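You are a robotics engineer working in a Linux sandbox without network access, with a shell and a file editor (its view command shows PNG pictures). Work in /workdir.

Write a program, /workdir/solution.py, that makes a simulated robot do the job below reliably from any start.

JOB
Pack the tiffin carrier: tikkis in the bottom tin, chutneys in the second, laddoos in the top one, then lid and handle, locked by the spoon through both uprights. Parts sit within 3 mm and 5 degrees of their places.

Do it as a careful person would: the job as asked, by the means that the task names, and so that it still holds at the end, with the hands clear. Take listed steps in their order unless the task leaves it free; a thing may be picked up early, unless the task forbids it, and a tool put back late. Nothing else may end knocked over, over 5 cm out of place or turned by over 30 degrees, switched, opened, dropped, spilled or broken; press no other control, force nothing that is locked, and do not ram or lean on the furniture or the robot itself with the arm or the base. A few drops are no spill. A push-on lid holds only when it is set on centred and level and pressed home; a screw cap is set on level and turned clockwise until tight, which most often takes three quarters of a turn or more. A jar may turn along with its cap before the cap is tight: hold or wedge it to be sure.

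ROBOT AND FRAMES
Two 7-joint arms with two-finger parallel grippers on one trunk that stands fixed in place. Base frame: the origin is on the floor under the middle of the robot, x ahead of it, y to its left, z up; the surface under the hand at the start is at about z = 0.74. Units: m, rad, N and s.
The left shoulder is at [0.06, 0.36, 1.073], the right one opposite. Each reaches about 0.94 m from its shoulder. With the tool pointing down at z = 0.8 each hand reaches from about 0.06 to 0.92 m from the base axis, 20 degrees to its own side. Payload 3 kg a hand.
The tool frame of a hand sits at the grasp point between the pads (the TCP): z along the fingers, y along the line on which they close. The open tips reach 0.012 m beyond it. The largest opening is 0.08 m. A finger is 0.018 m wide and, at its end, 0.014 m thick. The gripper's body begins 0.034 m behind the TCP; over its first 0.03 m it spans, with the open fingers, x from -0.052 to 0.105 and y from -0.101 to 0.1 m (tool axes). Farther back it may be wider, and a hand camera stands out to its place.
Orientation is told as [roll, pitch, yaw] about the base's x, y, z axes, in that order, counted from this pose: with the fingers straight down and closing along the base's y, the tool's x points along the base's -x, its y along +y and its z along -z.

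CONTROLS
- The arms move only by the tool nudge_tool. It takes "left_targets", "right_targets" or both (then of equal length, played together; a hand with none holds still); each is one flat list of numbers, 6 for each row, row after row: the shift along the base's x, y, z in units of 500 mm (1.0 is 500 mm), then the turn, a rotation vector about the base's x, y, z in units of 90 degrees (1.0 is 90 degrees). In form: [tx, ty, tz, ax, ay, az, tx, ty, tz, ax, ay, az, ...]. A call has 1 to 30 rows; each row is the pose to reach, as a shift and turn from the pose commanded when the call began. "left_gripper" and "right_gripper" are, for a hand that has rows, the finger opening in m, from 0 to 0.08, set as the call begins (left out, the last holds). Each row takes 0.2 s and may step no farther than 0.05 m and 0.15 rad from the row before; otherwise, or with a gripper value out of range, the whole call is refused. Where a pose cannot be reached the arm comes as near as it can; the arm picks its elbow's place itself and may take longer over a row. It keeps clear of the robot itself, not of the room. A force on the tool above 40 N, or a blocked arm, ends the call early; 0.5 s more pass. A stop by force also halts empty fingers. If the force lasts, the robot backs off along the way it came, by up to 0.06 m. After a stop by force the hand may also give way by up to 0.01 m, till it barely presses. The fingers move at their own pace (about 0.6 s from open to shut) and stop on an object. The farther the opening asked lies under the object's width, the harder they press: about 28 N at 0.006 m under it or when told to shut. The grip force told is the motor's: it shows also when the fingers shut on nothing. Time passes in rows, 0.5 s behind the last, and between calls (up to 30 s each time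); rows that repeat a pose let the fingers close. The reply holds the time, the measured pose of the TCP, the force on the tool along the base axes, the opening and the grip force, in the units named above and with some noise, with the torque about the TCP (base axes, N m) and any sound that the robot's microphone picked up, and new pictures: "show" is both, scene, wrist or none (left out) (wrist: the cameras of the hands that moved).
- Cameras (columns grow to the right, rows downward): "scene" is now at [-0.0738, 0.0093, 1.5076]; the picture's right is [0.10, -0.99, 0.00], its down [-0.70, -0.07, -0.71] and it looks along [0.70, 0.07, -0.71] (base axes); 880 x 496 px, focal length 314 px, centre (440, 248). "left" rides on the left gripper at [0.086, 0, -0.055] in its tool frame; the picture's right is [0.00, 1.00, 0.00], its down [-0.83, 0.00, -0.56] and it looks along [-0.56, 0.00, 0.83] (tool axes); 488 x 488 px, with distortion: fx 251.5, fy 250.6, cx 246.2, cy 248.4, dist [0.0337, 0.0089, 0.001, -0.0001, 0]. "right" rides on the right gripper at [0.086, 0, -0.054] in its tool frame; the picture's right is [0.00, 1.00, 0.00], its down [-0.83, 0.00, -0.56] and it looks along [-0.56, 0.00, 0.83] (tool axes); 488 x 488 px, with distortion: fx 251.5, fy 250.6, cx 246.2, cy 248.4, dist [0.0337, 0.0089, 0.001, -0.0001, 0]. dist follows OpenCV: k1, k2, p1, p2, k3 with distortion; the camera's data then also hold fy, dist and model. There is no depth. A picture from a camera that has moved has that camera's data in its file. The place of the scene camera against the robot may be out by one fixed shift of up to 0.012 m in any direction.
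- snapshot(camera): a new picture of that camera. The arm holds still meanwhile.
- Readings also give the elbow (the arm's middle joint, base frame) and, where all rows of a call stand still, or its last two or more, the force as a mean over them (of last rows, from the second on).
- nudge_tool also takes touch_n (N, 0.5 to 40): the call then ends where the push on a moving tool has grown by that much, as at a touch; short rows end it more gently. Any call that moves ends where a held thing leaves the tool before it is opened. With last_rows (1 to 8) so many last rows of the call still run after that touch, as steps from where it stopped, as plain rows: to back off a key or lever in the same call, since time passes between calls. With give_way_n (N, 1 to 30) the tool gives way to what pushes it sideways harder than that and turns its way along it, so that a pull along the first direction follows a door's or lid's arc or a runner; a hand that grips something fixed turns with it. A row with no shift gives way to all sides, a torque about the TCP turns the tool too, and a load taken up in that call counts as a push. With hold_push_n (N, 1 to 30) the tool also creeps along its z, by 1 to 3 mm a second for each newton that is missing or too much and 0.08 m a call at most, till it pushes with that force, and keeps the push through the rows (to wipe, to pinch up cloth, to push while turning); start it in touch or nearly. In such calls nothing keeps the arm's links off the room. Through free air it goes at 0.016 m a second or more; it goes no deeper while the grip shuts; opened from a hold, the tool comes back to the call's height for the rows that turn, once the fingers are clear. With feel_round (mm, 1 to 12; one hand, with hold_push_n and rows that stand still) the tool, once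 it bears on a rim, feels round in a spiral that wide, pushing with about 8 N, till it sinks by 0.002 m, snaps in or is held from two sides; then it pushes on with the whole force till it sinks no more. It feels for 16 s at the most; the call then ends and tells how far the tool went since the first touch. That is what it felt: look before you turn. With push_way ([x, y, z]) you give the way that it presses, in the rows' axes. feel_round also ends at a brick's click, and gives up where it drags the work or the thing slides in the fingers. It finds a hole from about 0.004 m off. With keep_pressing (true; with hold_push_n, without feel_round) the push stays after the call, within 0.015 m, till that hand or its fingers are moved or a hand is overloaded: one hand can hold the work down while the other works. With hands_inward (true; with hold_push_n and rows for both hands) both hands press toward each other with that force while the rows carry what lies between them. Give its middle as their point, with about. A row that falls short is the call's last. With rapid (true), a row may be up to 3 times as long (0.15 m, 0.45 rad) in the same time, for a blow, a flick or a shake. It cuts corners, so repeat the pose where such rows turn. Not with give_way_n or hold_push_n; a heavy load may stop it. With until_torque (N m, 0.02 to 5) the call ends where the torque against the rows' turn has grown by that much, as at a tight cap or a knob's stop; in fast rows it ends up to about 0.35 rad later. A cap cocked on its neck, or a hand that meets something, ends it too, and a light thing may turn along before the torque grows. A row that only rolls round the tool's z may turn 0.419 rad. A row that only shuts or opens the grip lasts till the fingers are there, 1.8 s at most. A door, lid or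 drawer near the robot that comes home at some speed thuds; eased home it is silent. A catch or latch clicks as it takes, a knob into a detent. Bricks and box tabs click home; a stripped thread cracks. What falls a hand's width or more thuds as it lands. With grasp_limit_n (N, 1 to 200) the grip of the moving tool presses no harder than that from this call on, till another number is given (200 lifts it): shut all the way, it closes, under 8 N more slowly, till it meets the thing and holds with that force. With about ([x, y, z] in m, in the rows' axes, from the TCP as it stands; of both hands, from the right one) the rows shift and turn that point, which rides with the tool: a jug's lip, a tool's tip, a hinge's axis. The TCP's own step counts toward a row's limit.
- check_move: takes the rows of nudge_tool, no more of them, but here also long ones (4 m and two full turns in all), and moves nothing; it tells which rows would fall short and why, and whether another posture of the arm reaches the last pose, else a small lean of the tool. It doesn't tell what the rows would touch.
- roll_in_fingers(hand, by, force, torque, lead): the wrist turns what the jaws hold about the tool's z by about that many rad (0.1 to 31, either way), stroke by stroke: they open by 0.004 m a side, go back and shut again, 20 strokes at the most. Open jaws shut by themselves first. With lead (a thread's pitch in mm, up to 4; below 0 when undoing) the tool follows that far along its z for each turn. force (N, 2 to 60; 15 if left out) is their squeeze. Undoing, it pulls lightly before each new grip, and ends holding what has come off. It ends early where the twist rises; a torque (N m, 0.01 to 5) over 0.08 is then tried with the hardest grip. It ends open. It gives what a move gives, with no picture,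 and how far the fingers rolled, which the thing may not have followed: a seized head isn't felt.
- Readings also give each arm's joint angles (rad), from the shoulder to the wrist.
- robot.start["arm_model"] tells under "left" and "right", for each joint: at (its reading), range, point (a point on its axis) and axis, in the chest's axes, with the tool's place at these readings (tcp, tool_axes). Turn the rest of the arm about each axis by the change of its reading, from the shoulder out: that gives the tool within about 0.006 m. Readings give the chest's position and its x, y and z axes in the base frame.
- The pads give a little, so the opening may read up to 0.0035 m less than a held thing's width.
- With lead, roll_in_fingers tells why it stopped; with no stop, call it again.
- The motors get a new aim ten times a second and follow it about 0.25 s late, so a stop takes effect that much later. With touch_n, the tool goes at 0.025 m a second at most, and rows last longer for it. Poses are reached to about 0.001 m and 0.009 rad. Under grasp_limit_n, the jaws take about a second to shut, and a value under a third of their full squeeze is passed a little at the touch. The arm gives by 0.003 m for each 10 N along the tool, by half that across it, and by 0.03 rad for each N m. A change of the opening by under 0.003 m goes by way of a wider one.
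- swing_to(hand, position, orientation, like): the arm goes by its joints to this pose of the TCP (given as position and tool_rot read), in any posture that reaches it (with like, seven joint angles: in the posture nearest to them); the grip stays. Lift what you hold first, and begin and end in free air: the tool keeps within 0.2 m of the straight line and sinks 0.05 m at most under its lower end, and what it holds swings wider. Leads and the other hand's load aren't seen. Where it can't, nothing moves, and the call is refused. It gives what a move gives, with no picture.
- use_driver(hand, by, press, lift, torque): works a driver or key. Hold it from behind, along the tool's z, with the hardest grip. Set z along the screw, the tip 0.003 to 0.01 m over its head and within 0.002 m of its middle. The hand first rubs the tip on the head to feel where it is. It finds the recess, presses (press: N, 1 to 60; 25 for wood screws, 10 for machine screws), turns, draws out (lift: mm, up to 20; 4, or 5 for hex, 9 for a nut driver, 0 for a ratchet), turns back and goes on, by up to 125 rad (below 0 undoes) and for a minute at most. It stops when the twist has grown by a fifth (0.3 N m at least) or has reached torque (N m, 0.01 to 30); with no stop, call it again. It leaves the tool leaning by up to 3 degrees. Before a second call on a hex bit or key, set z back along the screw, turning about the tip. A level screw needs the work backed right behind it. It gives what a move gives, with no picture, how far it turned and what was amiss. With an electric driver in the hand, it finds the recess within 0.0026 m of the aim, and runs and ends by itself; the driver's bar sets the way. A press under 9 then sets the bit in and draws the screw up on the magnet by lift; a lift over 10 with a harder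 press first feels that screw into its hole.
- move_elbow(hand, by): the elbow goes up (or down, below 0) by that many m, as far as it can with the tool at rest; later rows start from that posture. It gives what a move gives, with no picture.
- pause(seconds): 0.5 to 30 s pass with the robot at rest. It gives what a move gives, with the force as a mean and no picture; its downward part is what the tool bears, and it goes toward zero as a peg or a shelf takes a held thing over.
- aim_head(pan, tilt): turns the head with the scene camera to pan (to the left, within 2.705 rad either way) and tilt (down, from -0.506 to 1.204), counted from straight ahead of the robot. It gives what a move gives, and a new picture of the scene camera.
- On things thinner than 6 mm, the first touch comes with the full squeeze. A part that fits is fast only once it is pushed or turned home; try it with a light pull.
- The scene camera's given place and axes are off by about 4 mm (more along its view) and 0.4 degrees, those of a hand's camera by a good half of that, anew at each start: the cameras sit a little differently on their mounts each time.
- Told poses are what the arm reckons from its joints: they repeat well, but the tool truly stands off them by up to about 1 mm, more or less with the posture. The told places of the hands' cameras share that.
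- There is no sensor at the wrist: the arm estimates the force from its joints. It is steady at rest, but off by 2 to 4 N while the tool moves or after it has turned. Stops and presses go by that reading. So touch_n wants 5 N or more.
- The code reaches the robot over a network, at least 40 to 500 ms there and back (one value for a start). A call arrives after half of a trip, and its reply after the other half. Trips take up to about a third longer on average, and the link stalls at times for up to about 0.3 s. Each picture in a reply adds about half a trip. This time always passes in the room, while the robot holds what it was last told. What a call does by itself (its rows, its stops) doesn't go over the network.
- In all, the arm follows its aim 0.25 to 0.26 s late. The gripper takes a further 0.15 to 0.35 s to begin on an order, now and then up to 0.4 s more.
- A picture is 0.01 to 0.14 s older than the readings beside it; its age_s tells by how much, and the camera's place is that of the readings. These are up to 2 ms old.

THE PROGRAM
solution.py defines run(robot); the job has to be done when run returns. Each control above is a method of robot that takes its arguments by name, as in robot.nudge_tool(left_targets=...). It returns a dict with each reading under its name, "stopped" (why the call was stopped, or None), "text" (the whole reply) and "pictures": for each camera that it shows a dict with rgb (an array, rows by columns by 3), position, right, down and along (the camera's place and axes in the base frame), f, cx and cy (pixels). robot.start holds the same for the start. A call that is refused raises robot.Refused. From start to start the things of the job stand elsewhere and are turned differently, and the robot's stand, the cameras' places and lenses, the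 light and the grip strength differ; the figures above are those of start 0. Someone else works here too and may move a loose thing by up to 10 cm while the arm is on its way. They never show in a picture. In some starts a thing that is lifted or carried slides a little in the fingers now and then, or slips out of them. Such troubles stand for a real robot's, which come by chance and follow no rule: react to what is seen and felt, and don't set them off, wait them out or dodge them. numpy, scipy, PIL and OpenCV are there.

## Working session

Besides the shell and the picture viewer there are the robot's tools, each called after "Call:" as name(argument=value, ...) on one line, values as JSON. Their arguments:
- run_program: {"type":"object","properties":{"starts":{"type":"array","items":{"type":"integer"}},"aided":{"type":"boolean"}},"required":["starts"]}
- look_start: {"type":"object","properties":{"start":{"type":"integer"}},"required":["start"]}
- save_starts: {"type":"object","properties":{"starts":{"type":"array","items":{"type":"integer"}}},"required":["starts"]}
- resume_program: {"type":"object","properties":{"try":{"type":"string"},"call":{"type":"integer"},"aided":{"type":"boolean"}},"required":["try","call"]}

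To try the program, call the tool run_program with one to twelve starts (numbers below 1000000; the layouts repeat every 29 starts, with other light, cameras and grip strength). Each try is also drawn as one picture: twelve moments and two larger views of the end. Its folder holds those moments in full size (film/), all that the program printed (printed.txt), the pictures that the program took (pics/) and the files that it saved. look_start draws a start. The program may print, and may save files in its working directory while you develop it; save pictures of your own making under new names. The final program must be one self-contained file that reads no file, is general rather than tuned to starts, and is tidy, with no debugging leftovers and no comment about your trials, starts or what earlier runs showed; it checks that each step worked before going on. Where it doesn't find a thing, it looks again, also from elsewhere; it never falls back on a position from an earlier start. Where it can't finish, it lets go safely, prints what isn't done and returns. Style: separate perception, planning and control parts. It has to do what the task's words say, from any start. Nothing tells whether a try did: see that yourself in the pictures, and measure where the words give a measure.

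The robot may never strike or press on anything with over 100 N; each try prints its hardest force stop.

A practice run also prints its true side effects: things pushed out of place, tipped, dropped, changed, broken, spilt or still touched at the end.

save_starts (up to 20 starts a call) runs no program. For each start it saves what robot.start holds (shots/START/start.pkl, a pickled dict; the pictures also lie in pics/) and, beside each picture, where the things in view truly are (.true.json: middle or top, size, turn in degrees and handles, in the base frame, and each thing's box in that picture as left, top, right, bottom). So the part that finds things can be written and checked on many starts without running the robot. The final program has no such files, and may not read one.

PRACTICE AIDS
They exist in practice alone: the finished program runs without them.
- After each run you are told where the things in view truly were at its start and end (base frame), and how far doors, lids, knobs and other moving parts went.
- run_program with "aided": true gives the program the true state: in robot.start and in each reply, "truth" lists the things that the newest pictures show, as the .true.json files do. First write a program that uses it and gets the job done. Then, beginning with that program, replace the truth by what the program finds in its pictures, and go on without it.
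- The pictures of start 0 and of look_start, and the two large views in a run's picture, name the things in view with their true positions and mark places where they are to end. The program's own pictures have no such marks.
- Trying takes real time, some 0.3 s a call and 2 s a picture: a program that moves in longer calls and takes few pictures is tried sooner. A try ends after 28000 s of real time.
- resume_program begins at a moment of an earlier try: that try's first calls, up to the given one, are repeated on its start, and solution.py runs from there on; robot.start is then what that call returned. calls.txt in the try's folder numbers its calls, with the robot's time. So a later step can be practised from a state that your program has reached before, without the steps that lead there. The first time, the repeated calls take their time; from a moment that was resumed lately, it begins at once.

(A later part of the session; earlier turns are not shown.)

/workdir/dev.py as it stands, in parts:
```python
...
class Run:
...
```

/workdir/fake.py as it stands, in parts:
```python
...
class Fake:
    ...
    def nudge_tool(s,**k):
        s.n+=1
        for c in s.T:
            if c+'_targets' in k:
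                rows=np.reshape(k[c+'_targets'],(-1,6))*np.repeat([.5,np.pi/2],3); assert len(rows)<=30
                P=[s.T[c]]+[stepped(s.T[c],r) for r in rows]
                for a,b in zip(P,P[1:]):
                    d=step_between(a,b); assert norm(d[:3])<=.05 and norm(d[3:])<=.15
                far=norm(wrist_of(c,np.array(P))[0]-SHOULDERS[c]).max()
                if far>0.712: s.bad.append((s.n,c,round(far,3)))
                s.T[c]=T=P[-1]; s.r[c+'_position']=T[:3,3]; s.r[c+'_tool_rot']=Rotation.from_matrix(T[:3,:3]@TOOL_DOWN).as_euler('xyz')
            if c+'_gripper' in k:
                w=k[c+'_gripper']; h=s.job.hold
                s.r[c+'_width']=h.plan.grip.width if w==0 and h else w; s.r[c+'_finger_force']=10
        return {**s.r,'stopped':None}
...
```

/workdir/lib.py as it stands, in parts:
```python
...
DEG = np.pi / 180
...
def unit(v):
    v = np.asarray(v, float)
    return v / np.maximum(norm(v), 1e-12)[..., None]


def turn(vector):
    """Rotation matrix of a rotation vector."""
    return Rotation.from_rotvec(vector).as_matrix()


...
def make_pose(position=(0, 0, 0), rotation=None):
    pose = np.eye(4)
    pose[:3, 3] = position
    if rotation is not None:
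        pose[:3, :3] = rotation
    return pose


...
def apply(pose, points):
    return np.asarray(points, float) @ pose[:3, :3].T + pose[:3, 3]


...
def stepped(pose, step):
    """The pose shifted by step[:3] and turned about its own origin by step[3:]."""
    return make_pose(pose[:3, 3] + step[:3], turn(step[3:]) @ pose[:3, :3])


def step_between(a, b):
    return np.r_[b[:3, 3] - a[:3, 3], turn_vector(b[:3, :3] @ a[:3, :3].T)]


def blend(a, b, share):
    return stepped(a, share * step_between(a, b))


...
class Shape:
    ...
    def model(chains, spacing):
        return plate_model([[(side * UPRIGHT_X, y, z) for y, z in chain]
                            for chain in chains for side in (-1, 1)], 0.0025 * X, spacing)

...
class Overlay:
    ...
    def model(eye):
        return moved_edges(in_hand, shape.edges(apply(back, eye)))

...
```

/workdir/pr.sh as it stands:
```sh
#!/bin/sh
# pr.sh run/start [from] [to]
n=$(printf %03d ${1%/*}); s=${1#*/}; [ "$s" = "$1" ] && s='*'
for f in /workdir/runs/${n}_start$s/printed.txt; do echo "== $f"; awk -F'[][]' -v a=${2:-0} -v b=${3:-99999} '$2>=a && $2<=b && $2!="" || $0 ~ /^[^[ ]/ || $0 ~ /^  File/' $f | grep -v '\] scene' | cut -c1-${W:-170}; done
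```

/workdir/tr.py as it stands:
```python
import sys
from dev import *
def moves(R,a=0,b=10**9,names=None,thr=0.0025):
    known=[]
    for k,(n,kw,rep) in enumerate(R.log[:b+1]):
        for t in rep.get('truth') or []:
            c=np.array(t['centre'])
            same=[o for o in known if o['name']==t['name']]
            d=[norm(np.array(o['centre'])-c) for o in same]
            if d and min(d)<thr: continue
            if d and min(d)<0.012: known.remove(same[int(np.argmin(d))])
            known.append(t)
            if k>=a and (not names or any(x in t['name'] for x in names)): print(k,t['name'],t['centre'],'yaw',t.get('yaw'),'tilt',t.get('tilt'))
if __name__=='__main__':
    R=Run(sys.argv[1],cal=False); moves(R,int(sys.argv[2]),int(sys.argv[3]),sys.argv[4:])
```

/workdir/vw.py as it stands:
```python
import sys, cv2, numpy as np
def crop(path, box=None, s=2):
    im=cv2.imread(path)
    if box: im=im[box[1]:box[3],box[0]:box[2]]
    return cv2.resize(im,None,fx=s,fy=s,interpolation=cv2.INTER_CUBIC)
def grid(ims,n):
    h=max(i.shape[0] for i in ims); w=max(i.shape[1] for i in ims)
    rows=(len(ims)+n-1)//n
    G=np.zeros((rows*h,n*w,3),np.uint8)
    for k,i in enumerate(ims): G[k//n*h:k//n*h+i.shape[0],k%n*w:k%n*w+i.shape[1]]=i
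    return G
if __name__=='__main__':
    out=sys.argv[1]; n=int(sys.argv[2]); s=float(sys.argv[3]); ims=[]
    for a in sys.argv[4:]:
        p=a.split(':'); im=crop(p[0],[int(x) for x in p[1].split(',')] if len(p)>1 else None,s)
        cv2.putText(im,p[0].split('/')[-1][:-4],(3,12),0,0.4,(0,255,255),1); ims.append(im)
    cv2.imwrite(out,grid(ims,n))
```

```bash
cd /workdir && cat runs/018_start13/printed.txt | cut -c1-200
```

```text
go 0.6 0.62 1.0 left 3.6 [-0.5  0.2 -0.5 -1.6  1.6 -1.6] [-0.15  0.24 -0.31  1.97  0.09  0.96 -0.51] [0.2  0.41 1.36]
elbow left 4.6 [-0.5  0.  -0.4  0.4  1.6 -1.6] [-0.15  0.24 -0.31  1.97  0.09  0.95 -0.51] [0.2  0.41 1.36]
    clock: 4.6|left_position: [0.5994, 0.6201, 0.9995]|left_tool_rot: [0.0, 0.002, -0.002]|left_force: [-0.3, -0.6, -1.7]|left_wrist_torque: [0.04, 0.03,  None
swing left 5.9 [-0.7  0.3 -0.5  0.4  2.6 -1.6] [-0.43  0.23 -0.02  1.97  0.    0.95 -0.45] [0.2  0.43 1.36]
    clock: 5.9|left_position: [0.5992, 0.6204, 0.9994]|left_tool_rot: [0.0, 0.003, -0.002]|left_force: [-2.0, -1.2, 0.4]|left_wrist_torque: [0.17, -0.09,  None
go 0.62 0.1 1.0 right 9.7 [-0.7  0.5 -0.5 -1.4  0.8  3.8] [ 0.44  0.65  0.35  1.35 -0.23  1.19 -0.25] [ 0.28 -0.23  1.28]
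elbow right 10.7 [-0.5  0.2 -0.2 -1.4  0.8  2.8] [ 0.44  0.65  0.35  1.35 -0.23  1.18 -0.25] [ 0.28 -0.23  1.28]
    clock: 10.7|left_position: [0.5995, 0.6203, 0.9994]|left_tool_rot: [0.0, 0.002, -0.002]|left_force: [-0.6, 0.2, -0.7]|left_wrist_torque: [-0.02, -0.04 None
elbow right 11.6 [-0.5  0.2 -0.3 -1.4  0.8  2.8] [ 0.44  0.65  0.35  1.35 -0.23  1.18 -0.25] [ 0.28 -0.23  1.28]
    clock: 11.6|left_position: [0.5995, 0.6203, 0.9994]|left_tool_rot: [0.0, 0.002, -0.002]|left_force: [-0.4, 0.5, -0.3]|left_wrist_torque: [-0.05, -0.01 None
go 0.5 -0.36 1.05 right 15.2 [-0.1 -0.3  0.2 -0.   1.6  1.6] [-0.03 -0.3   0.03  2.45  0.01  0.99 -0.01] [ 0.05 -0.36  1.4 ]
go 0.62 0.1 1.0 right 18.9 [ 0.3  0.2  0.   3.4  2.7 -0.2] [ 0.43  0.65  0.35  1.34 -0.22  1.19 -0.25] [ 0.28 -0.23  1.28]
elbow right 19.8 [ 0.3 -0.   0.1  3.4  2.7 -1.2] [ 0.43  0.65  0.35  1.35 -0.22  1.18 -0.25] [ 0.28 -0.23  1.28]
    clock: 19.8|left_position: [0.5994, 0.6202, 0.9993]|left_tool_rot: [0.0, 0.002, -0.002]|left_force: [-0.3, 0.5, -0.2]|left_wrist_torque: [0.01, 0.07,  None
elbow right 20.8 [ 0.3 -0.   0.   3.4  2.7 -1.2] [ 0.43  0.65  0.35  1.35 -0.22  1.18 -0.25] [ 0.28 -0.23  1.28]
    clock: 20.8|left_position: [0.5994, 0.6203, 0.9994]|left_tool_rot: [0.0, 0.002, -0.002]|left_force: [-0.5, 0.4, 0.2]|left_wrist_torque: [0.04, 0.07, - None
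go 0.5 -0.36 1.05 right 24.4 [ 0.1  0.2 -0.2 -3.2 -4.  -0. ] [-0.04 -0.3   0.04  2.45  0.01  0.98 -0.01] [ 0.04 -0.36  1.4 ]
go 0.62 0.1 1.0 right 28.0 [ 0.1 -0.   0.1 -2.1  1.2 -4.2] [ 0.43  0.65  0.35  1.34 -0.23  1.19 -0.24] [ 0.28 -0.23  1.28]
go 0.64 -0.4 1.0 right 31.9 [ 0.2  0.1 -0.3  3.2 -1.6  0. ] [-0.08  0.17  0.01  2.04  0.    0.93 -0.07] [ 0.2  -0.37  1.37]
go 0.62 0.1 1.0 right 35.7 [-0.1  0.1 -0.3 -3.5  2.  -1.8] [ 0.44  0.65  0.34  1.34 -0.22  1.19 -0.24] [ 0.28 -0.23  1.28]
go 0.64 -0.4 1.0 right 39.5 [-0.4  0.1  0.4  1.6 -0.  -1.6] [-0.07  0.17  0.    2.04  0.    0.93 -0.07] [ 0.2  -0.37  1.37]
go 0.62 0.1 1.0 right 43.4 [ 0.4  0.2  0.3  2.9  0.2 -1. ] [ 0.44  0.65  0.34  1.35 -0.22  1.18 -0.25] [ 0.28 -0.23  1.28]
go 0.64 -0.4 1.0 right 47.2 [-0.2 -0.2 -0.2  2.4 -1.6  1.6] [-0.07  0.17  0.    2.04  0.    0.93 -0.07] [ 0.19 -0.37  1.37]
elbow right 48.2 [-0.1 -0.1 -0.   2.4 -1.6  1.6] [-0.07  0.17  0.    2.04  0.    0.93 -0.07] [ 0.2  -0.37  1.37]
    clock: 48.2|left_position: [0.5995, 0.62, 0.9993]|left_tool_rot: [0.0, 0.002, -0.002]|left_force: [-1.1, 0.8, -1.0]|left_wrist_torque: [-0.09, -0.02,  None
swing right 49.0 [-0.1 -0.1 -0.   2.4 -1.6  1.6] [-0.07  0.17  0.    2.04  0.    0.93 -0.07] [ 0.2  -0.37  1.37]
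    clock: 49.0|left_position: [0.5995, 0.62, 0.9993]|left_tool_rot: [0.0, 0.002, -0.002]|left_force: [-0.8, 0.1, -1.3]|left_wrist_torque: [-0.02, 0.02, 0 None
go 0.62 0.1 1.0 right 52.9 [-0.1  0.2 -0.5 -2.5  0.5 -0.2] [ 0.45  0.65  0.34  1.34 -0.22  1.19 -0.25] [ 0.28 -0.23  1.28]
go 0.5 -0.4 1.08 right 56.9 [-0.2 -0.2 -0.2  2.4 -3.2  0. ] [-0.07 -0.33 -0.02  2.4  -0.    1.07 -0.09] [ 0.04 -0.36  1.4 ]
go 0.62 0.1 1.0 right 61.0 [-0.3  0.2 -0.1 -2.1  1.2 -4.2] [ 0.44  0.65  0.34  1.35 -0.22  1.19 -0.24] [ 0.28 -0.23  1.28]
go 0.5 -0.4 1.08 right 65.0 [-0.5 -0.4  0.   1.6  0.   4. ] [-0.07 -0.33 -0.02  2.4  -0.01  1.07 -0.09] [ 0.04 -0.36  1.4 ]
go 0.62 0.1 1.0 right 69.0 [ 0.  -0.1 -0.1 -2.2 -0.6 -1.8] [ 0.44  0.65  0.34  1.35 -0.22  1.19 -0.25] [ 0.28 -0.23  1.28]
go 0.5 -0.4 1.08 right 73.1 [ 0.  -0.2  0.2  0.  -4.   1.6] [-0.07 -0.33 -0.02  2.4  -0.01  1.06 -0.09] [ 0.04 -0.36  1.4 ]
go 0.62 0.1 1.0 right 77.1 [ 0.   0.2 -0.3 -1.3  2.6 -1. ] [ 0.44  0.65  0.34  1.34 -0.22  1.19 -0.24] [ 0.28 -0.23  1.28]
go 0.5 -0.4 1.08 right 81.2 [ 0.4 -0.2  0.  -0.   3.2  2.4] [-0.07 -0.32 -0.02  2.39 -0.01  1.07 -0.09] [ 0.04 -0.36  1.4 ]
go 0.64 -0.4 1.0 right 83.4 [ 0.   0.2 -0.2  1.6 -0.  -3.2] [-0.06  0.17 -0.01  2.04  0.    0.93 -0.07] [ 0.2  -0.37  1.37]
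elbow right 84.3 [-0.2  0.1 -0.1  1.6 -0.  -3.2] [-0.06  0.17 -0.01  2.04  0.    0.93 -0.07] [ 0.2  -0.37  1.37]
    clock: 84.3|left_position: [0.5995, 0.6201, 0.9993]|left_tool_rot: [0.0, 0.002, -0.002]|left_force: [-1.2, 1.4, -1.5]|left_wrist_torque: [-0.22, -0.19 None
swing right 85.2 [-0.2 -0.  -0.1  1.6 -0.  -3.2] [-0.06  0.17 -0.01  2.04  0.    0.93 -0.07] [ 0.2  -0.37  1.37]
    clock: 85.2|left_position: [0.5995, 0.6201, 0.9993]|left_tool_rot: [0.0, 0.002, -0.002]|left_force: [-1.1, 1.8, -1.4]|left_wrist_torque: [-0.25, -0.18 None
go 0.62 0.1 1.0 right 89.0 [ 0.1  0.4 -0.2 -0.9 -3.2  1.4] [ 0.45  0.65  0.33  1.35 -0.22  1.18 -0.25] [ 0.28 -0.23  1.28]
```

```bash
cd /workdir && cat > j2.py <<'E'
import sys
from dev import *
def fk(model,q):
    T=np.eye(4); axes=[]; pts=[]
    for a,p,d in zip(model['axis'],model['point'],np.array(q)-model['at']):
        a=unit(a); p=np.array(p); axes.append(T[:3,:3]@a); pts.append(apply(T,p))
        Rm=turn(a*d); T=T@make_pose(p-Rm@p,Rm)
    return T@make_pose(model['tcp'],np.array(model['tool_axes']).T),np.array(axes),np.array(pts)
if __name__=='__main__':
  for r in sys.argv[1:]:
    R=Run(r,cal=False)
    for side in('left','right'):
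        m=R.log[0][2]['arm_model'][side]; out=[]; last=0
        for k,rd in enumerate(R.readings):
            q=rd[side+'_joint angles']; T,ax,pt=fk(m,q)
            sw=np.arcsin(ax[3][2])/DEG
            if abs(sw-last)>4: out.append(f'{k}:{sw:.0f}({q[1]:.1f},{q[2]:.1f})'); last=sw
        print(r,side,' '.join(out[:60]))
E
python3 j2.py 17/13 17/2 14/0 14/3
```

```text
17/13 left 10:4(0.3,-0.3) 16:-4(-0.2,-0.4) 39:0(-0.1,0.1) 48:5(0.3,-0.3) 54:-4(-0.2,-0.4) 62:4(0.4,-0.2) 69:-6(0.7,0.1) 78:4(0.7,-0.1) 80:-1(0.1,0.1) 82:5(0.3,-0.3) 84:-17(-0.3,-1.1) 149:20(0.6,-0.7) 158:12(0.5,-0.5) 165:28(0.8,-0.7) 167:6(0.2,-0.7) 169:36(0.7,-1.2) 171:14(0.8,-0.3) 172:3(1.1,-0.1) 179:21(0.7,-0.6) 186:-17(-0.3,-1.1) 208:25(0.9,-0.6) 217:17(0.5,-0.6) 226:6(0.2,-0.7) 228:40(0.7,-1.3) 230:7(0.2,-2.5) 246:19(0.3,-1.8) 252:4(0.1,-2.2) 255:-18(-0.4,-2.2) 261:8(0.2,-2.4) 265:20(0.4,-1.8) 268:15(0.3,-2.1) 271:4(0.1,-2.2) 274:-20(-0.5,-2.3) 280:-39(-0.8,-2.1) 286:-10(-0.2,-1.7) 292:-20(-0.4,-1.2) 296:-2(-0.1,-0.6) 299:-12(-0.3,-0.9) 302:-7(-0.1,-1.2) 305:23(0.5,-1.0) 317:2(0.0,-1.0) 320:-4(-0.1,-0.8) 323:-12(-0.3,-1.0) 327:-2(-0.1,-0.4) 330:-7(-0.2,-0.7) 336:17(0.4,-0.8) 348:1(0.0,-0.7) 354:-8(-0.2,-0.7) 358:-1(-0.1,-0.2) 367:11(0.3,-0.6) 379:1(0.0,-0.5) 385:-4(-0.2,-0.5) 389:-0(-0.1,-0.0) 398:6(0.3,-0.4) 410:0(0.0,-0.2)
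17/13 right 7:10(0.5,0.4) 13:4(0.3,0.2) 17:10(0.8,0.2) 31:4(0.1,0.5) 51:-1(0.3,-0.1) 61:14(-0.4,-0.8) 85:-10(0.3,-0.6) 100:-15(0.4,-0.8) 107:-5(0.6,-0.2) 114:-11(0.5,-0.4) 128:-2(0.4,-0.1) 135:5(0.6,0.2) 142:-15(0.8,-0.4) 144:-2(0.1,-0.2) 146:-13(0.4,-0.7) 148:34(-0.7,-1.1) 187:-18(1.1,-0.4) 201:-29(0.8,-0.8) 203:-6(0.2,-0.6) 205:-35(0.7,-1.2) 207:-11(0.3,-2.5) 231:30(-0.8,-2.3) 234:36(-1.0,-2.3) 238:79(-1.4,-1.6) 242:73(-1.4,-1.8) 245:61(-1.3,-1.1) 246:56(-1.1,-1.2) 249:51(-0.9,-1.4) 255:71(-1.2,-1.6) 264:60(-1.2,-1.2) 265:54(-1.0,-1.2) 268:49(-0.9,-1.4) 271:55(-1.0,-1.6) 274:73(-1.3,-1.5) 294:68(-1.2,-1.6) 295:60(-1.2,-1.2) 296:54(-1.0,-1.2) 299:48(-0.9,-1.4) 302:53(-0.9,-1.6) 305:72(-1.3,-1.6) 324:68(-1.2,-1.6) 326:60(-1.2,-1.2) 327:53(-1.0,-1.2) 330:48(-0.8,-1.4) 333:55(-1.0,-1.6) 336:70(-1.2,-1.6) 342:74(-1.3,-1.6) 351:68(-1.2,-1.4) 357:60(-1.2,-1.2) 358:54(-1.0,-1.2) 361:48(-0.9,-1.4) 364:57(-1.0,-1.6) 367:71(-1.2,-1.6) 376:76(-1.3,-1.5) 382:70(-1.3,-1.4) 388:60(-1.2,-1.2) 389:53(-1.0,-1.2) 392:48(-0.8,-1.4) 395:53(-0.9,-1.6) 398:69(-1.2,-1.6)
17/2 left 17:-8(0.6,0.2) 19:-2(-0.1,-0.2) 36:-8(0.5,0.3) 43:-3(0.4,0.1) 55:9(0.6,-0.3) 62:-0(0.5,0.0) 71:4(0.5,-0.1) 77:-10(-0.2,-0.9) 107:4(0.1,-0.6) 108:10(0.9,-0.2) 115:19(0.7,-0.5) 116:26(0.6,-0.9) 123:-28(-0.5,-1.2) 140:-4(-0.1,-0.8) 143:-16(-0.3,-1.0) 149:-29(-0.6,-2.0) 156:-37(-0.8,-2.1) 158:-4(-0.1,-2.0) 162:8(0.2,-2.4) 200:-22(-0.5,-2.3) 203:-29(-0.8,-2.4) 207:-34(-0.7,-2.1) 209:-27(-0.5,-2.0) 210:-34(-0.8,-2.2) 218:-25(-0.4,-1.6) 220:-6(-0.1,-1.8) 222:-53(-1.0,-1.9) 223:-81(-1.4,-1.6) 225:-64(-1.4,-1.2) 226:-55(-1.0,-1.3) 229:-60(-1.2,-1.2) 232:-64(-1.3,-1.2) 235:-72(-1.3,-1.5) 246:-57(-1.0,-1.4) 248:-76(-1.3,-1.6) 249:-84(-1.5,-1.6) 251:-63(-1.3,-1.2) 252:-52(-1.0,-1.3) 255:-58(-1.1,-1.2) 258:-63(-1.2,-1.3) 261:-69(-1.2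,-1.5) 280:-65(-1.1,-1.7) 284:-46(-0.8,-1.5) 286:-70(-1.3,-1.7) 287:-83(-1.5,-1.6) 289:-63(-1.3,-1.2) 290:-52(-1.0,-1.3) 293:-58(-1.1,-1.2) 296:-63(-1.2,-1.3) 299:-69(-1.2,-1.5) 308:-74(-1.3,-1.6) 314:-66(-1.2,-1.4) 322:-46(-0.8,-1.5) 324:-69(-1.2,-1.7) 325:-83(-1.4,-1.6) 327:-64(-1.4,-1.2) 328:-55(-1.0,-1.3) 331:-59(-1.2,-1.2) 334:-64(-1.3,-1.2) 337:-72(-1.3,-1.5)
17/2 right 7:9(0.5,0.3) 13:3(0.3,0.2) 20:-1(-0.2,0.1) 26:12(0.5,0.4) 32:6(0.3,0.3) 35:-0(-0.2,0.0) 85:22(1.0,0.5) 92:9(0.5,0.3) 99:17(0.9,0.4) 106:0(-0.2,-0.0) 124:18(0.9,0.4) 131:1(0.6,0.0) 146:12(0.5,0.5) 152:7(0.3,0.4) 155:-1(-0.2,0.1) 163:11(0.6,0.3) 181:7(0.7,0.2) 185:40(1.1,0.8) 194:29(0.8,0.8) 195:13(0.4,0.6) 197:4(0.6,0.1) 229:-0(0.0,-0.0) 241:5(-0.3,-0.3) 255:0(0.0,0.1) 258:6(0.5,0.2) 264:2(0.3,0.1) 267:10(0.7,0.3) 273:-1(-0.1,0.2) 296:15(0.5,0.6) 302:8(0.3,0.4) 305:21(0.8,0.5) 311:-3(-0.1,0.5) 314:4(0.1,0.8) 317:-5(-0.3,0.4) 331:2(0.1,1.0) 334:26(0.6,0.9) 340:19(0.4,0.9) 343:37(0.9,0.9) 349:-11(-0.2,1.2) 352:-19(-0.3,1.8) 369:-27(-0.5,1.5) 372:-39(-0.8,2.0) 384:-34(-0.8,2.2) 387:-20(-0.4,1.4) 390:-30(-0.5,1.7) 393:-23(-0.5,1.0) 404:-31(-0.6,1.2) 407:-38(-0.7,1.5) 410:-47(-0.9,1.8) 422:-41(-0.8,2.1) 425:-33(-0.6,1.4) 428:-43(-0.8,1.6) 431:-33(-0.7,1.1)
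14/0 left 10:5(0.3,-0.3) 16:-4(-0.2,-0.4) 35:3(0.4,-0.2) 42:-5(0.6,0.2) 51:-1(0.7,0.0) 115:5(0.7,-0.1) 124:9(0.9,-0.2) 126:1(0.6,-0.0) 139:-6(-0.2,-0.6) 173:4(0.4,-0.2) 193:-8(-0.2,-0.7) 251:3(0.6,-0.1) 266:8(0.6,-0.3) 268:1(0.1,-0.3) 270:14(0.9,-0.3) 277:9(0.6,-0.3) 288:2(0.1,-0.4) 290:-10(-0.2,-0.8) 315:-1(-0.1,-0.3) 318:-6(-0.2,-0.6) 321:0(0.0,-0.8) 324:14(0.4,-0.7) 330:-11(-0.2,-0.9) 351:2(0.1,-0.4) 353:19(0.4,-1.1) 368:2(0.2,-0.2) 374:-7(-0.2,-0.7) 376:-1(-0.1,-0.2) 385:11(0.4,-0.6) 391:2(0.2,-0.2)
14/0 right 7:9(0.5,0.3) 13:3(0.3,0.2) 17:27(0.9,0.6) 24:-13(0.7,-0.3) 30:11(0.8,0.3) 32:1(0.3,0.1) 34:6(-0.3,-0.4) 56:-4(0.4,-0.2) 63:-30(0.8,-0.7) 70:-18(0.5,-0.6) 84:-9(0.4,-0.4) 91:1(0.7,0.0) 99:7(-0.3,-0.4) 140:-3(0.7,-0.1) 147:29(0.9,0.7) 154:22(1.0,0.5) 161:9(0.8,0.2) 168:-3(0.7,-0.1) 170:2(0.3,0.1) 194:-4(0.6,-0.1) 201:7(0.7,0.2) 208:1(0.5,0.0) 226:-4(0.8,-0.1) 230:4(0.8,0.1) 237:15(0.6,0.4) 244:6(0.6,0.2) 248:1(0.5,0.0) 250:11(-0.3,-0.6) 291:-12(0.7,-0.3) 307:-6(0.6,-0.2) 314:17(-0.4,-0.9) 315:7(-0.2,-0.7) 318:-1(0.0,-0.5) 321:-9(0.5,-0.4) 337:-5(0.8,-0.1) 360:3(0.6,0.1) 365:8(0.6,0.3) 375:2(-0.2,-0.1) 382:11(0.5,0.4) 388:5(0.3,0.3)
14/3 left 10:4(0.3,-0.2) 16:-3(-0.2,-0.4) 34:4(0.4,-0.2) 41:-3(0.4,0.2) 118:3(0.8,-0.1) 125:-4(0.4,0.2) 139:-19(1.0,0.4) 146:-1(0.3,0.1) 279:5(0.3,-0.3) 286:-6(0.9,0.1) 296:-2(0.5,0.1) 304:8(0.9,-0.2) 311:3(0.3,-0.2) 322:-2(-0.2,-0.2) 324:-6(-0.2,-0.6) 365:-0(-0.1,-0.0)
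14/3 right 7:7(0.5,0.3) 13:2(0.3,0.1) 17:7(0.8,0.2) 24:2(0.5,0.1) 29:19(0.8,0.5) 31:7(0.3,0.4) 33:2(-0.2,-0.1) 62:11(0.5,0.4) 63:19(0.8,0.5) 70:5(0.4,0.2) 77:34(0.9,0.8) 84:9(0.5,0.4) 92:19(0.8,0.5) 99:11(0.6,0.4) 106:19(0.7,0.5) 113:9(0.7,0.2) 117:-1(-0.2,0.1) 154:7(0.4,0.3) 155:18(1.2,0.3) 162:-1(0.5,-0.0) 175:9(0.8,0.2) 182:15(0.7,0.4) 184:4(0.3,0.3) 208:-0(0.6,-0.0) 215:7(0.9,0.2) 225:2(0.7,0.1) 244:11(0.7,0.3) 258:6(0.6,0.2) 269:0(-0.2,-0.0) 276:15(0.5,0.5) 282:8(0.3,0.4) 285:-2(-0.2,0.1) 325:16(0.7,0.4) 341:22(0.7,0.6) 343:6(0.2,0.5) 345:14(1.0,0.3) 356:2(0.5,0.1) 358:20(0.8,0.5) 364:12(0.4,0.6) 374:17(0.6,0.5)
```

```bash
cd /workdir && cat fake.py; cat > j3.py <<'E'
from j2 import *
CH=make_pose((0,0,1.0729))
def ik(m,q,goal,lam=0.01,W=np.ones(7),its=3):
    rng=np.array(m['range'])
    for _ in range(its):
        T,ax,pt=fk(m,q); e=step_between(CH@T,goal)
        J=np.vstack([np.cross(ax,T[:3,3]-pt).T,ax.T])*W
        q=np.clip(q+W*(J.T@np.linalg.solve(J@J.T+lam**2*np.eye(6),e)),rng[:,0],rng[:,1])
    return q
if __name__=='__main__':
  R=Run('17/13',cal=False)
  for lam in (0.01,0.05):
    errs=[]
    for side in('left','right'):
        m=R.log[0][2]['arm_model'][side]
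        for k in range(1,230):
            n,kw,rep=R.log[k]
            if side+'_targets' not in kw or rep.get('stopped'): continue
            rows=np.reshape(kw[side+'_targets'],(-1,6))*np.repeat([0.5,np.pi/2],3)
            if len(rows)<8: continue
            q=np.array(R.readings[k-1][side+'_joint angles']); T0=CH@fk(m,q)[0]; prev=T0
            for r in rows:
                g=stepped(T0,r)
                for s in (0.5,1): q=ik(m,q,blend(prev,g,s),lam)
                prev=g
            e=q-R.readings[k][side+'_joint angles']; errs.append(e[2])
    print(lam,np.round(errs,2),np.std(errs))
E
python3 j3.py
```

```text
"""dry run of the job on saved scenes with a perfect robot and perfect perception"""
import sys, lib, types, builtins
from t3 import *
class Fake:
    class Refused(Exception): pass
    def __init__(s):
        s.start=startd(1); s.r={k:v for k,v in s.start.items()}; s.T={c:tool_of(s.r,c) for c in('left','right')}; s.n=0; s.bad=[]
    def nudge_tool(s,**k):
        s.n+=1
        for c in s.T:
            if c+'_targets' in k:
                rows=np.reshape(k[c+'_targets'],(-1,6))*np.repeat([.5,np.pi/2],3); assert len(rows)<=30
                P=[s.T[c]]+[stepped(s.T[c],r) for r in rows]
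                for a,b in zip(P,P[1:]):
                    d=step_between(a,b); assert norm(d[:3])<=.05 and norm(d[3:])<=.15
                far=norm(wrist_of(c,np.array(P))[0]-SHOULDERS[c]).max()
                if far>0.712: s.bad.append((s.n,c,round(far,3)))
                s.T[c]=T=P[-1]; s.r[c+'_position']=T[:3,3]; s.r[c+'_tool_rot']=Rotation.from_matrix(T[:3,:3]@TOOL_DOWN).as_euler('xyz')
            if c+'_gripper' in k:
                w=k[c+'_gripper']; h=s.job.hold
                s.r[c+'_width']=h.plan.grip.width if w==0 and h else w; s.r[c+'_finger_force']=10
        return {**s.r,'stopped':None}
    def pause(s,**k): return {**s.r,'stopped':None}
def dry(S,verbose=False):
    out=[]
    def pr(*a):
        if a[0]=='take': out.append(f"{a[1][:4]} {a[2][0]} c{a[4]} l{a[6]}"+(f" d{a[10]:.0f}" if a[10]>1 else ''))
        elif 'Trouble' in a[0] or a[0]=='slide' or verbose: out.append(' '.join(map(str,a)))
    lib.print=pr
    lib.Arm.look=lambda a,**k:types.SimpleNamespace(tool=a.pose,blockers=[])
    lib.follow=lambda *a:True; lib.fit_in_hand=lambda s,ih,*a:ih; lib.calibrate_mount=lambda v:np.ones(6); lib.Overlay=lambda *a:None
    lib.Scene.find_all=lambda s,v:True; lib.Scene.count_packed=lambda s,o:None
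    lib.find_on_stack=lambda s,v:[s.arrived()]
    r=Fake(); job=r.job=Job(r); job.scene=S
    lib.find_food=lambda o,c,z,k,where:[t for t in S.loose if t.shape in c and where(t.position)]
    feel=lib.Arm.feel
    def f2(a,*p,**k):
        if a.opening==0 and len(S.stack)==5: S.arrived().pose=seat(S.frame,5)
        return feel(a,*p,**k)
    for a in job.rig.arms.values(): a.feel=types.MethodType(f2,a)
    lib.MOST_SETBACKS=2; t0=time.time(); job.work()
    return f"{r.n} calls {time.time()-t0:.0f}s frame {S.frame.position[:2].round(3)} left {job.not_done()} far {r.bad}\n   "+' | '.join(out)
if __name__=='__main__':
    for s in sys.argv[1:]: builtins.print(s,dry(load(f'scenes/{s}.pkl')),flush=True)
0.01 [-0.01 -0.01 -0.01 -0.01 -0.01 -0.02 -0.02 -0.01 -0.   -0.    0.06 -0.01 -0.02 -0.01 -0.02 -0.01 -0.01  0.05 -0.    0.01  0.    0.01  0.    0.01 -0.02  0.02
  0.03  0.01 -0.01 -0.01 -0.01 -0.   -0.01  0.02  0.    0.01  0.01  0.01  0.01  0.02  0.01  0.01 -0.02 -0.02 -0.02  0.05 -0.   -0.01 -0.   -0.   -0.01  0.04
  0.    0.01  0.01  0.01  0.   -0.01 -0.02  0.01  0.01 -0.   -0.01  0.01  0.01 -0.01  0.02 -0.01 -0.02  0.02 -0.03  0.01 -0.   -1.59 -0.01  0.    0.   -0.
  0.   -0.27] 0.17932271875202216
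0.05 [-0.01 -0.01 -0.01 -0.01 -0.01 -0.02 -0.02 -0.01 -0.   -0.    0.06 -0.01 -0.02 -0.01 -0.02 -0.01 -0.01  0.05 -0.    0.01  0.    0.01  0.   -0.   -0.02  0.02
  0.03  0.01 -0.    0.   -0.01 -0.   -0.01  0.01  0.    0.01  0.01  0.01  0.01  0.01  0.01  0.01 -0.02 -0.02 -0.02  0.05 -0.   -0.01 -0.   -0.   -0.01  0.04
  0.01  0.01  0.01  0.01  0.   -0.01 -0.02  0.01  0.01 -0.   -0.01  0.01  0.01 -0.01  0.02 -0.01 -0.02  0.02 -0.03  0.01 -0.   -1.59 -0.01  0.    0.   -0.
 -0.   -0.26] 0.1797477766636794
```

```bash
cd /workdir && W=200 ./pr.sh 17/2 16 54 | grep -v scene; python3 tr.py 17/2 16 60 frame; W=200 ./pr.sh 17/2 123 138; python3 tr.py 17/2 123 160 tikki; W=200 ./pr.sh 17/11 16 31 | grep -v scene;  python3 tr.py 17/11 16 48 laddoo; W=200 ./pr.sh 17/13 35 37;  python3 tr.py 17/13 30 60 tin
```

```text
== /workdir/runs/017_start2/printed.txt
[16] take frame left cost 0.8 lean 0 raised 0.0 drop 0.0
[18] follow frame [ -0.2   0.4  -0.   -3.8  -2.2 -77.2] 0.06 466
[18] Trouble: the frame is not where it was
[34] frames [(np.float64(0.52), [0.753, 0.151])]
[34] on stack tin [ -4.4  -2.2 -15.5  40.2 266.5   3.3] 0.23 1626
[35] take frame left cost 0.8 lean 0 raised 0.0 drop 0.0
[37] follow frame [  0.7   0.7   0.5  -6.8  -0.6 -20.7] 0.8 458
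[40] width 0.0029 38.7
[42] in hand frame [  1.6  -0.    1.6   2.4 -14.8  -0.7] 0.5 369
[45] in hand frame [-4.6 -0.  -2.9  4.6 20.7 -0. ] 0.8 352
[54] follow frame [ 0.5 -0.1  0.6 -0.2  1.6  5.1] 0.74 1473
[54] take tin left cost 0.0 lean 0 raised 0.0 drop 0.0
17 tiffin frame [0.753, 0.152, 0.824] yaw -5.0 tilt 0
41 tiffin frame [0.752, 0.151, 0.853] yaw -6.0 tilt 0
43 tiffin frame [0.656, 0.147, 0.907] yaw 90.0 tilt 1
44 tiffin frame [0.656, 0.147, 0.865] yaw 90.0 tilt 1
46 tiffin frame [0.652, 0.146, 0.825] yaw 90.0 tilt 1
== /workdir/runs/017_start2/printed.txt
[123] take tikki right cost 4.9 lean 30 raised 0.0 drop 3.6
[125] follow tikki [-1.3  2.3 -1.4  0.1  0.  -0. ] 0.76 41
[128] width 0.0422 11.3
[130] in hand tikki [ 0.  -0.   0.7  0.  -0.  -0. ] 0.62 26
[132] in hand tikki [ 0.  -0.   0.1 -0.   0.   0. ] 0.54 26
[138] Trouble: the tikki is not where it was put
129 fried tikki [0.661, 0.017, 0.786] yaw 102.0 tilt 30
131 fried tikki [0.642, -0.109, 0.805] yaw 19.0 tilt 2
133 fried tikki [0.642, -0.108, 0.764] yaw 19.0 tilt 2
134 fried tikki [0.642, -0.108, 0.76] yaw 19.0 tilt 0
== /workdir/runs/017_start11/printed.txt
[16] take laddoo left cost 2.8 lean 27 raised 0.3 drop 0.0
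[18] follow laddoo [-1.3  0.3  1.  -0.   0.  -0. ] 0.82 30
[21] width 0.0347 10.6
[23] in hand laddoo [ 0.  0. -0. -0. -0.  0.] 0.5 23
[25] in hand laddoo [ 0.   0.  -0.1 -0.  -0.   0. ] 0.57 23
[31] Trouble: the laddoo is not where it was put
22 laddoo [0.683, 0.048, 0.787] yaw -55.0 tilt 71
24 laddoo [0.664, -0.093, 0.81] yaw -50.0 tilt 3
26 laddoo [0.664, -0.092, 0.769] yaw -50.0 tilt 3
== /workdir/runs/017_start13/printed.txt
[35] take tin left cost 0.0 lean 0 raised 0.0 drop 0.0
[37] follow tin [-12.4   1.3  -0.2  -4.5   1.8   0.2] 0.06 267
[37] Trouble: the tin is not where it was
36 tiffin tin [0.669, 0.246, 0.776] yaw -89.0 tilt 0
```

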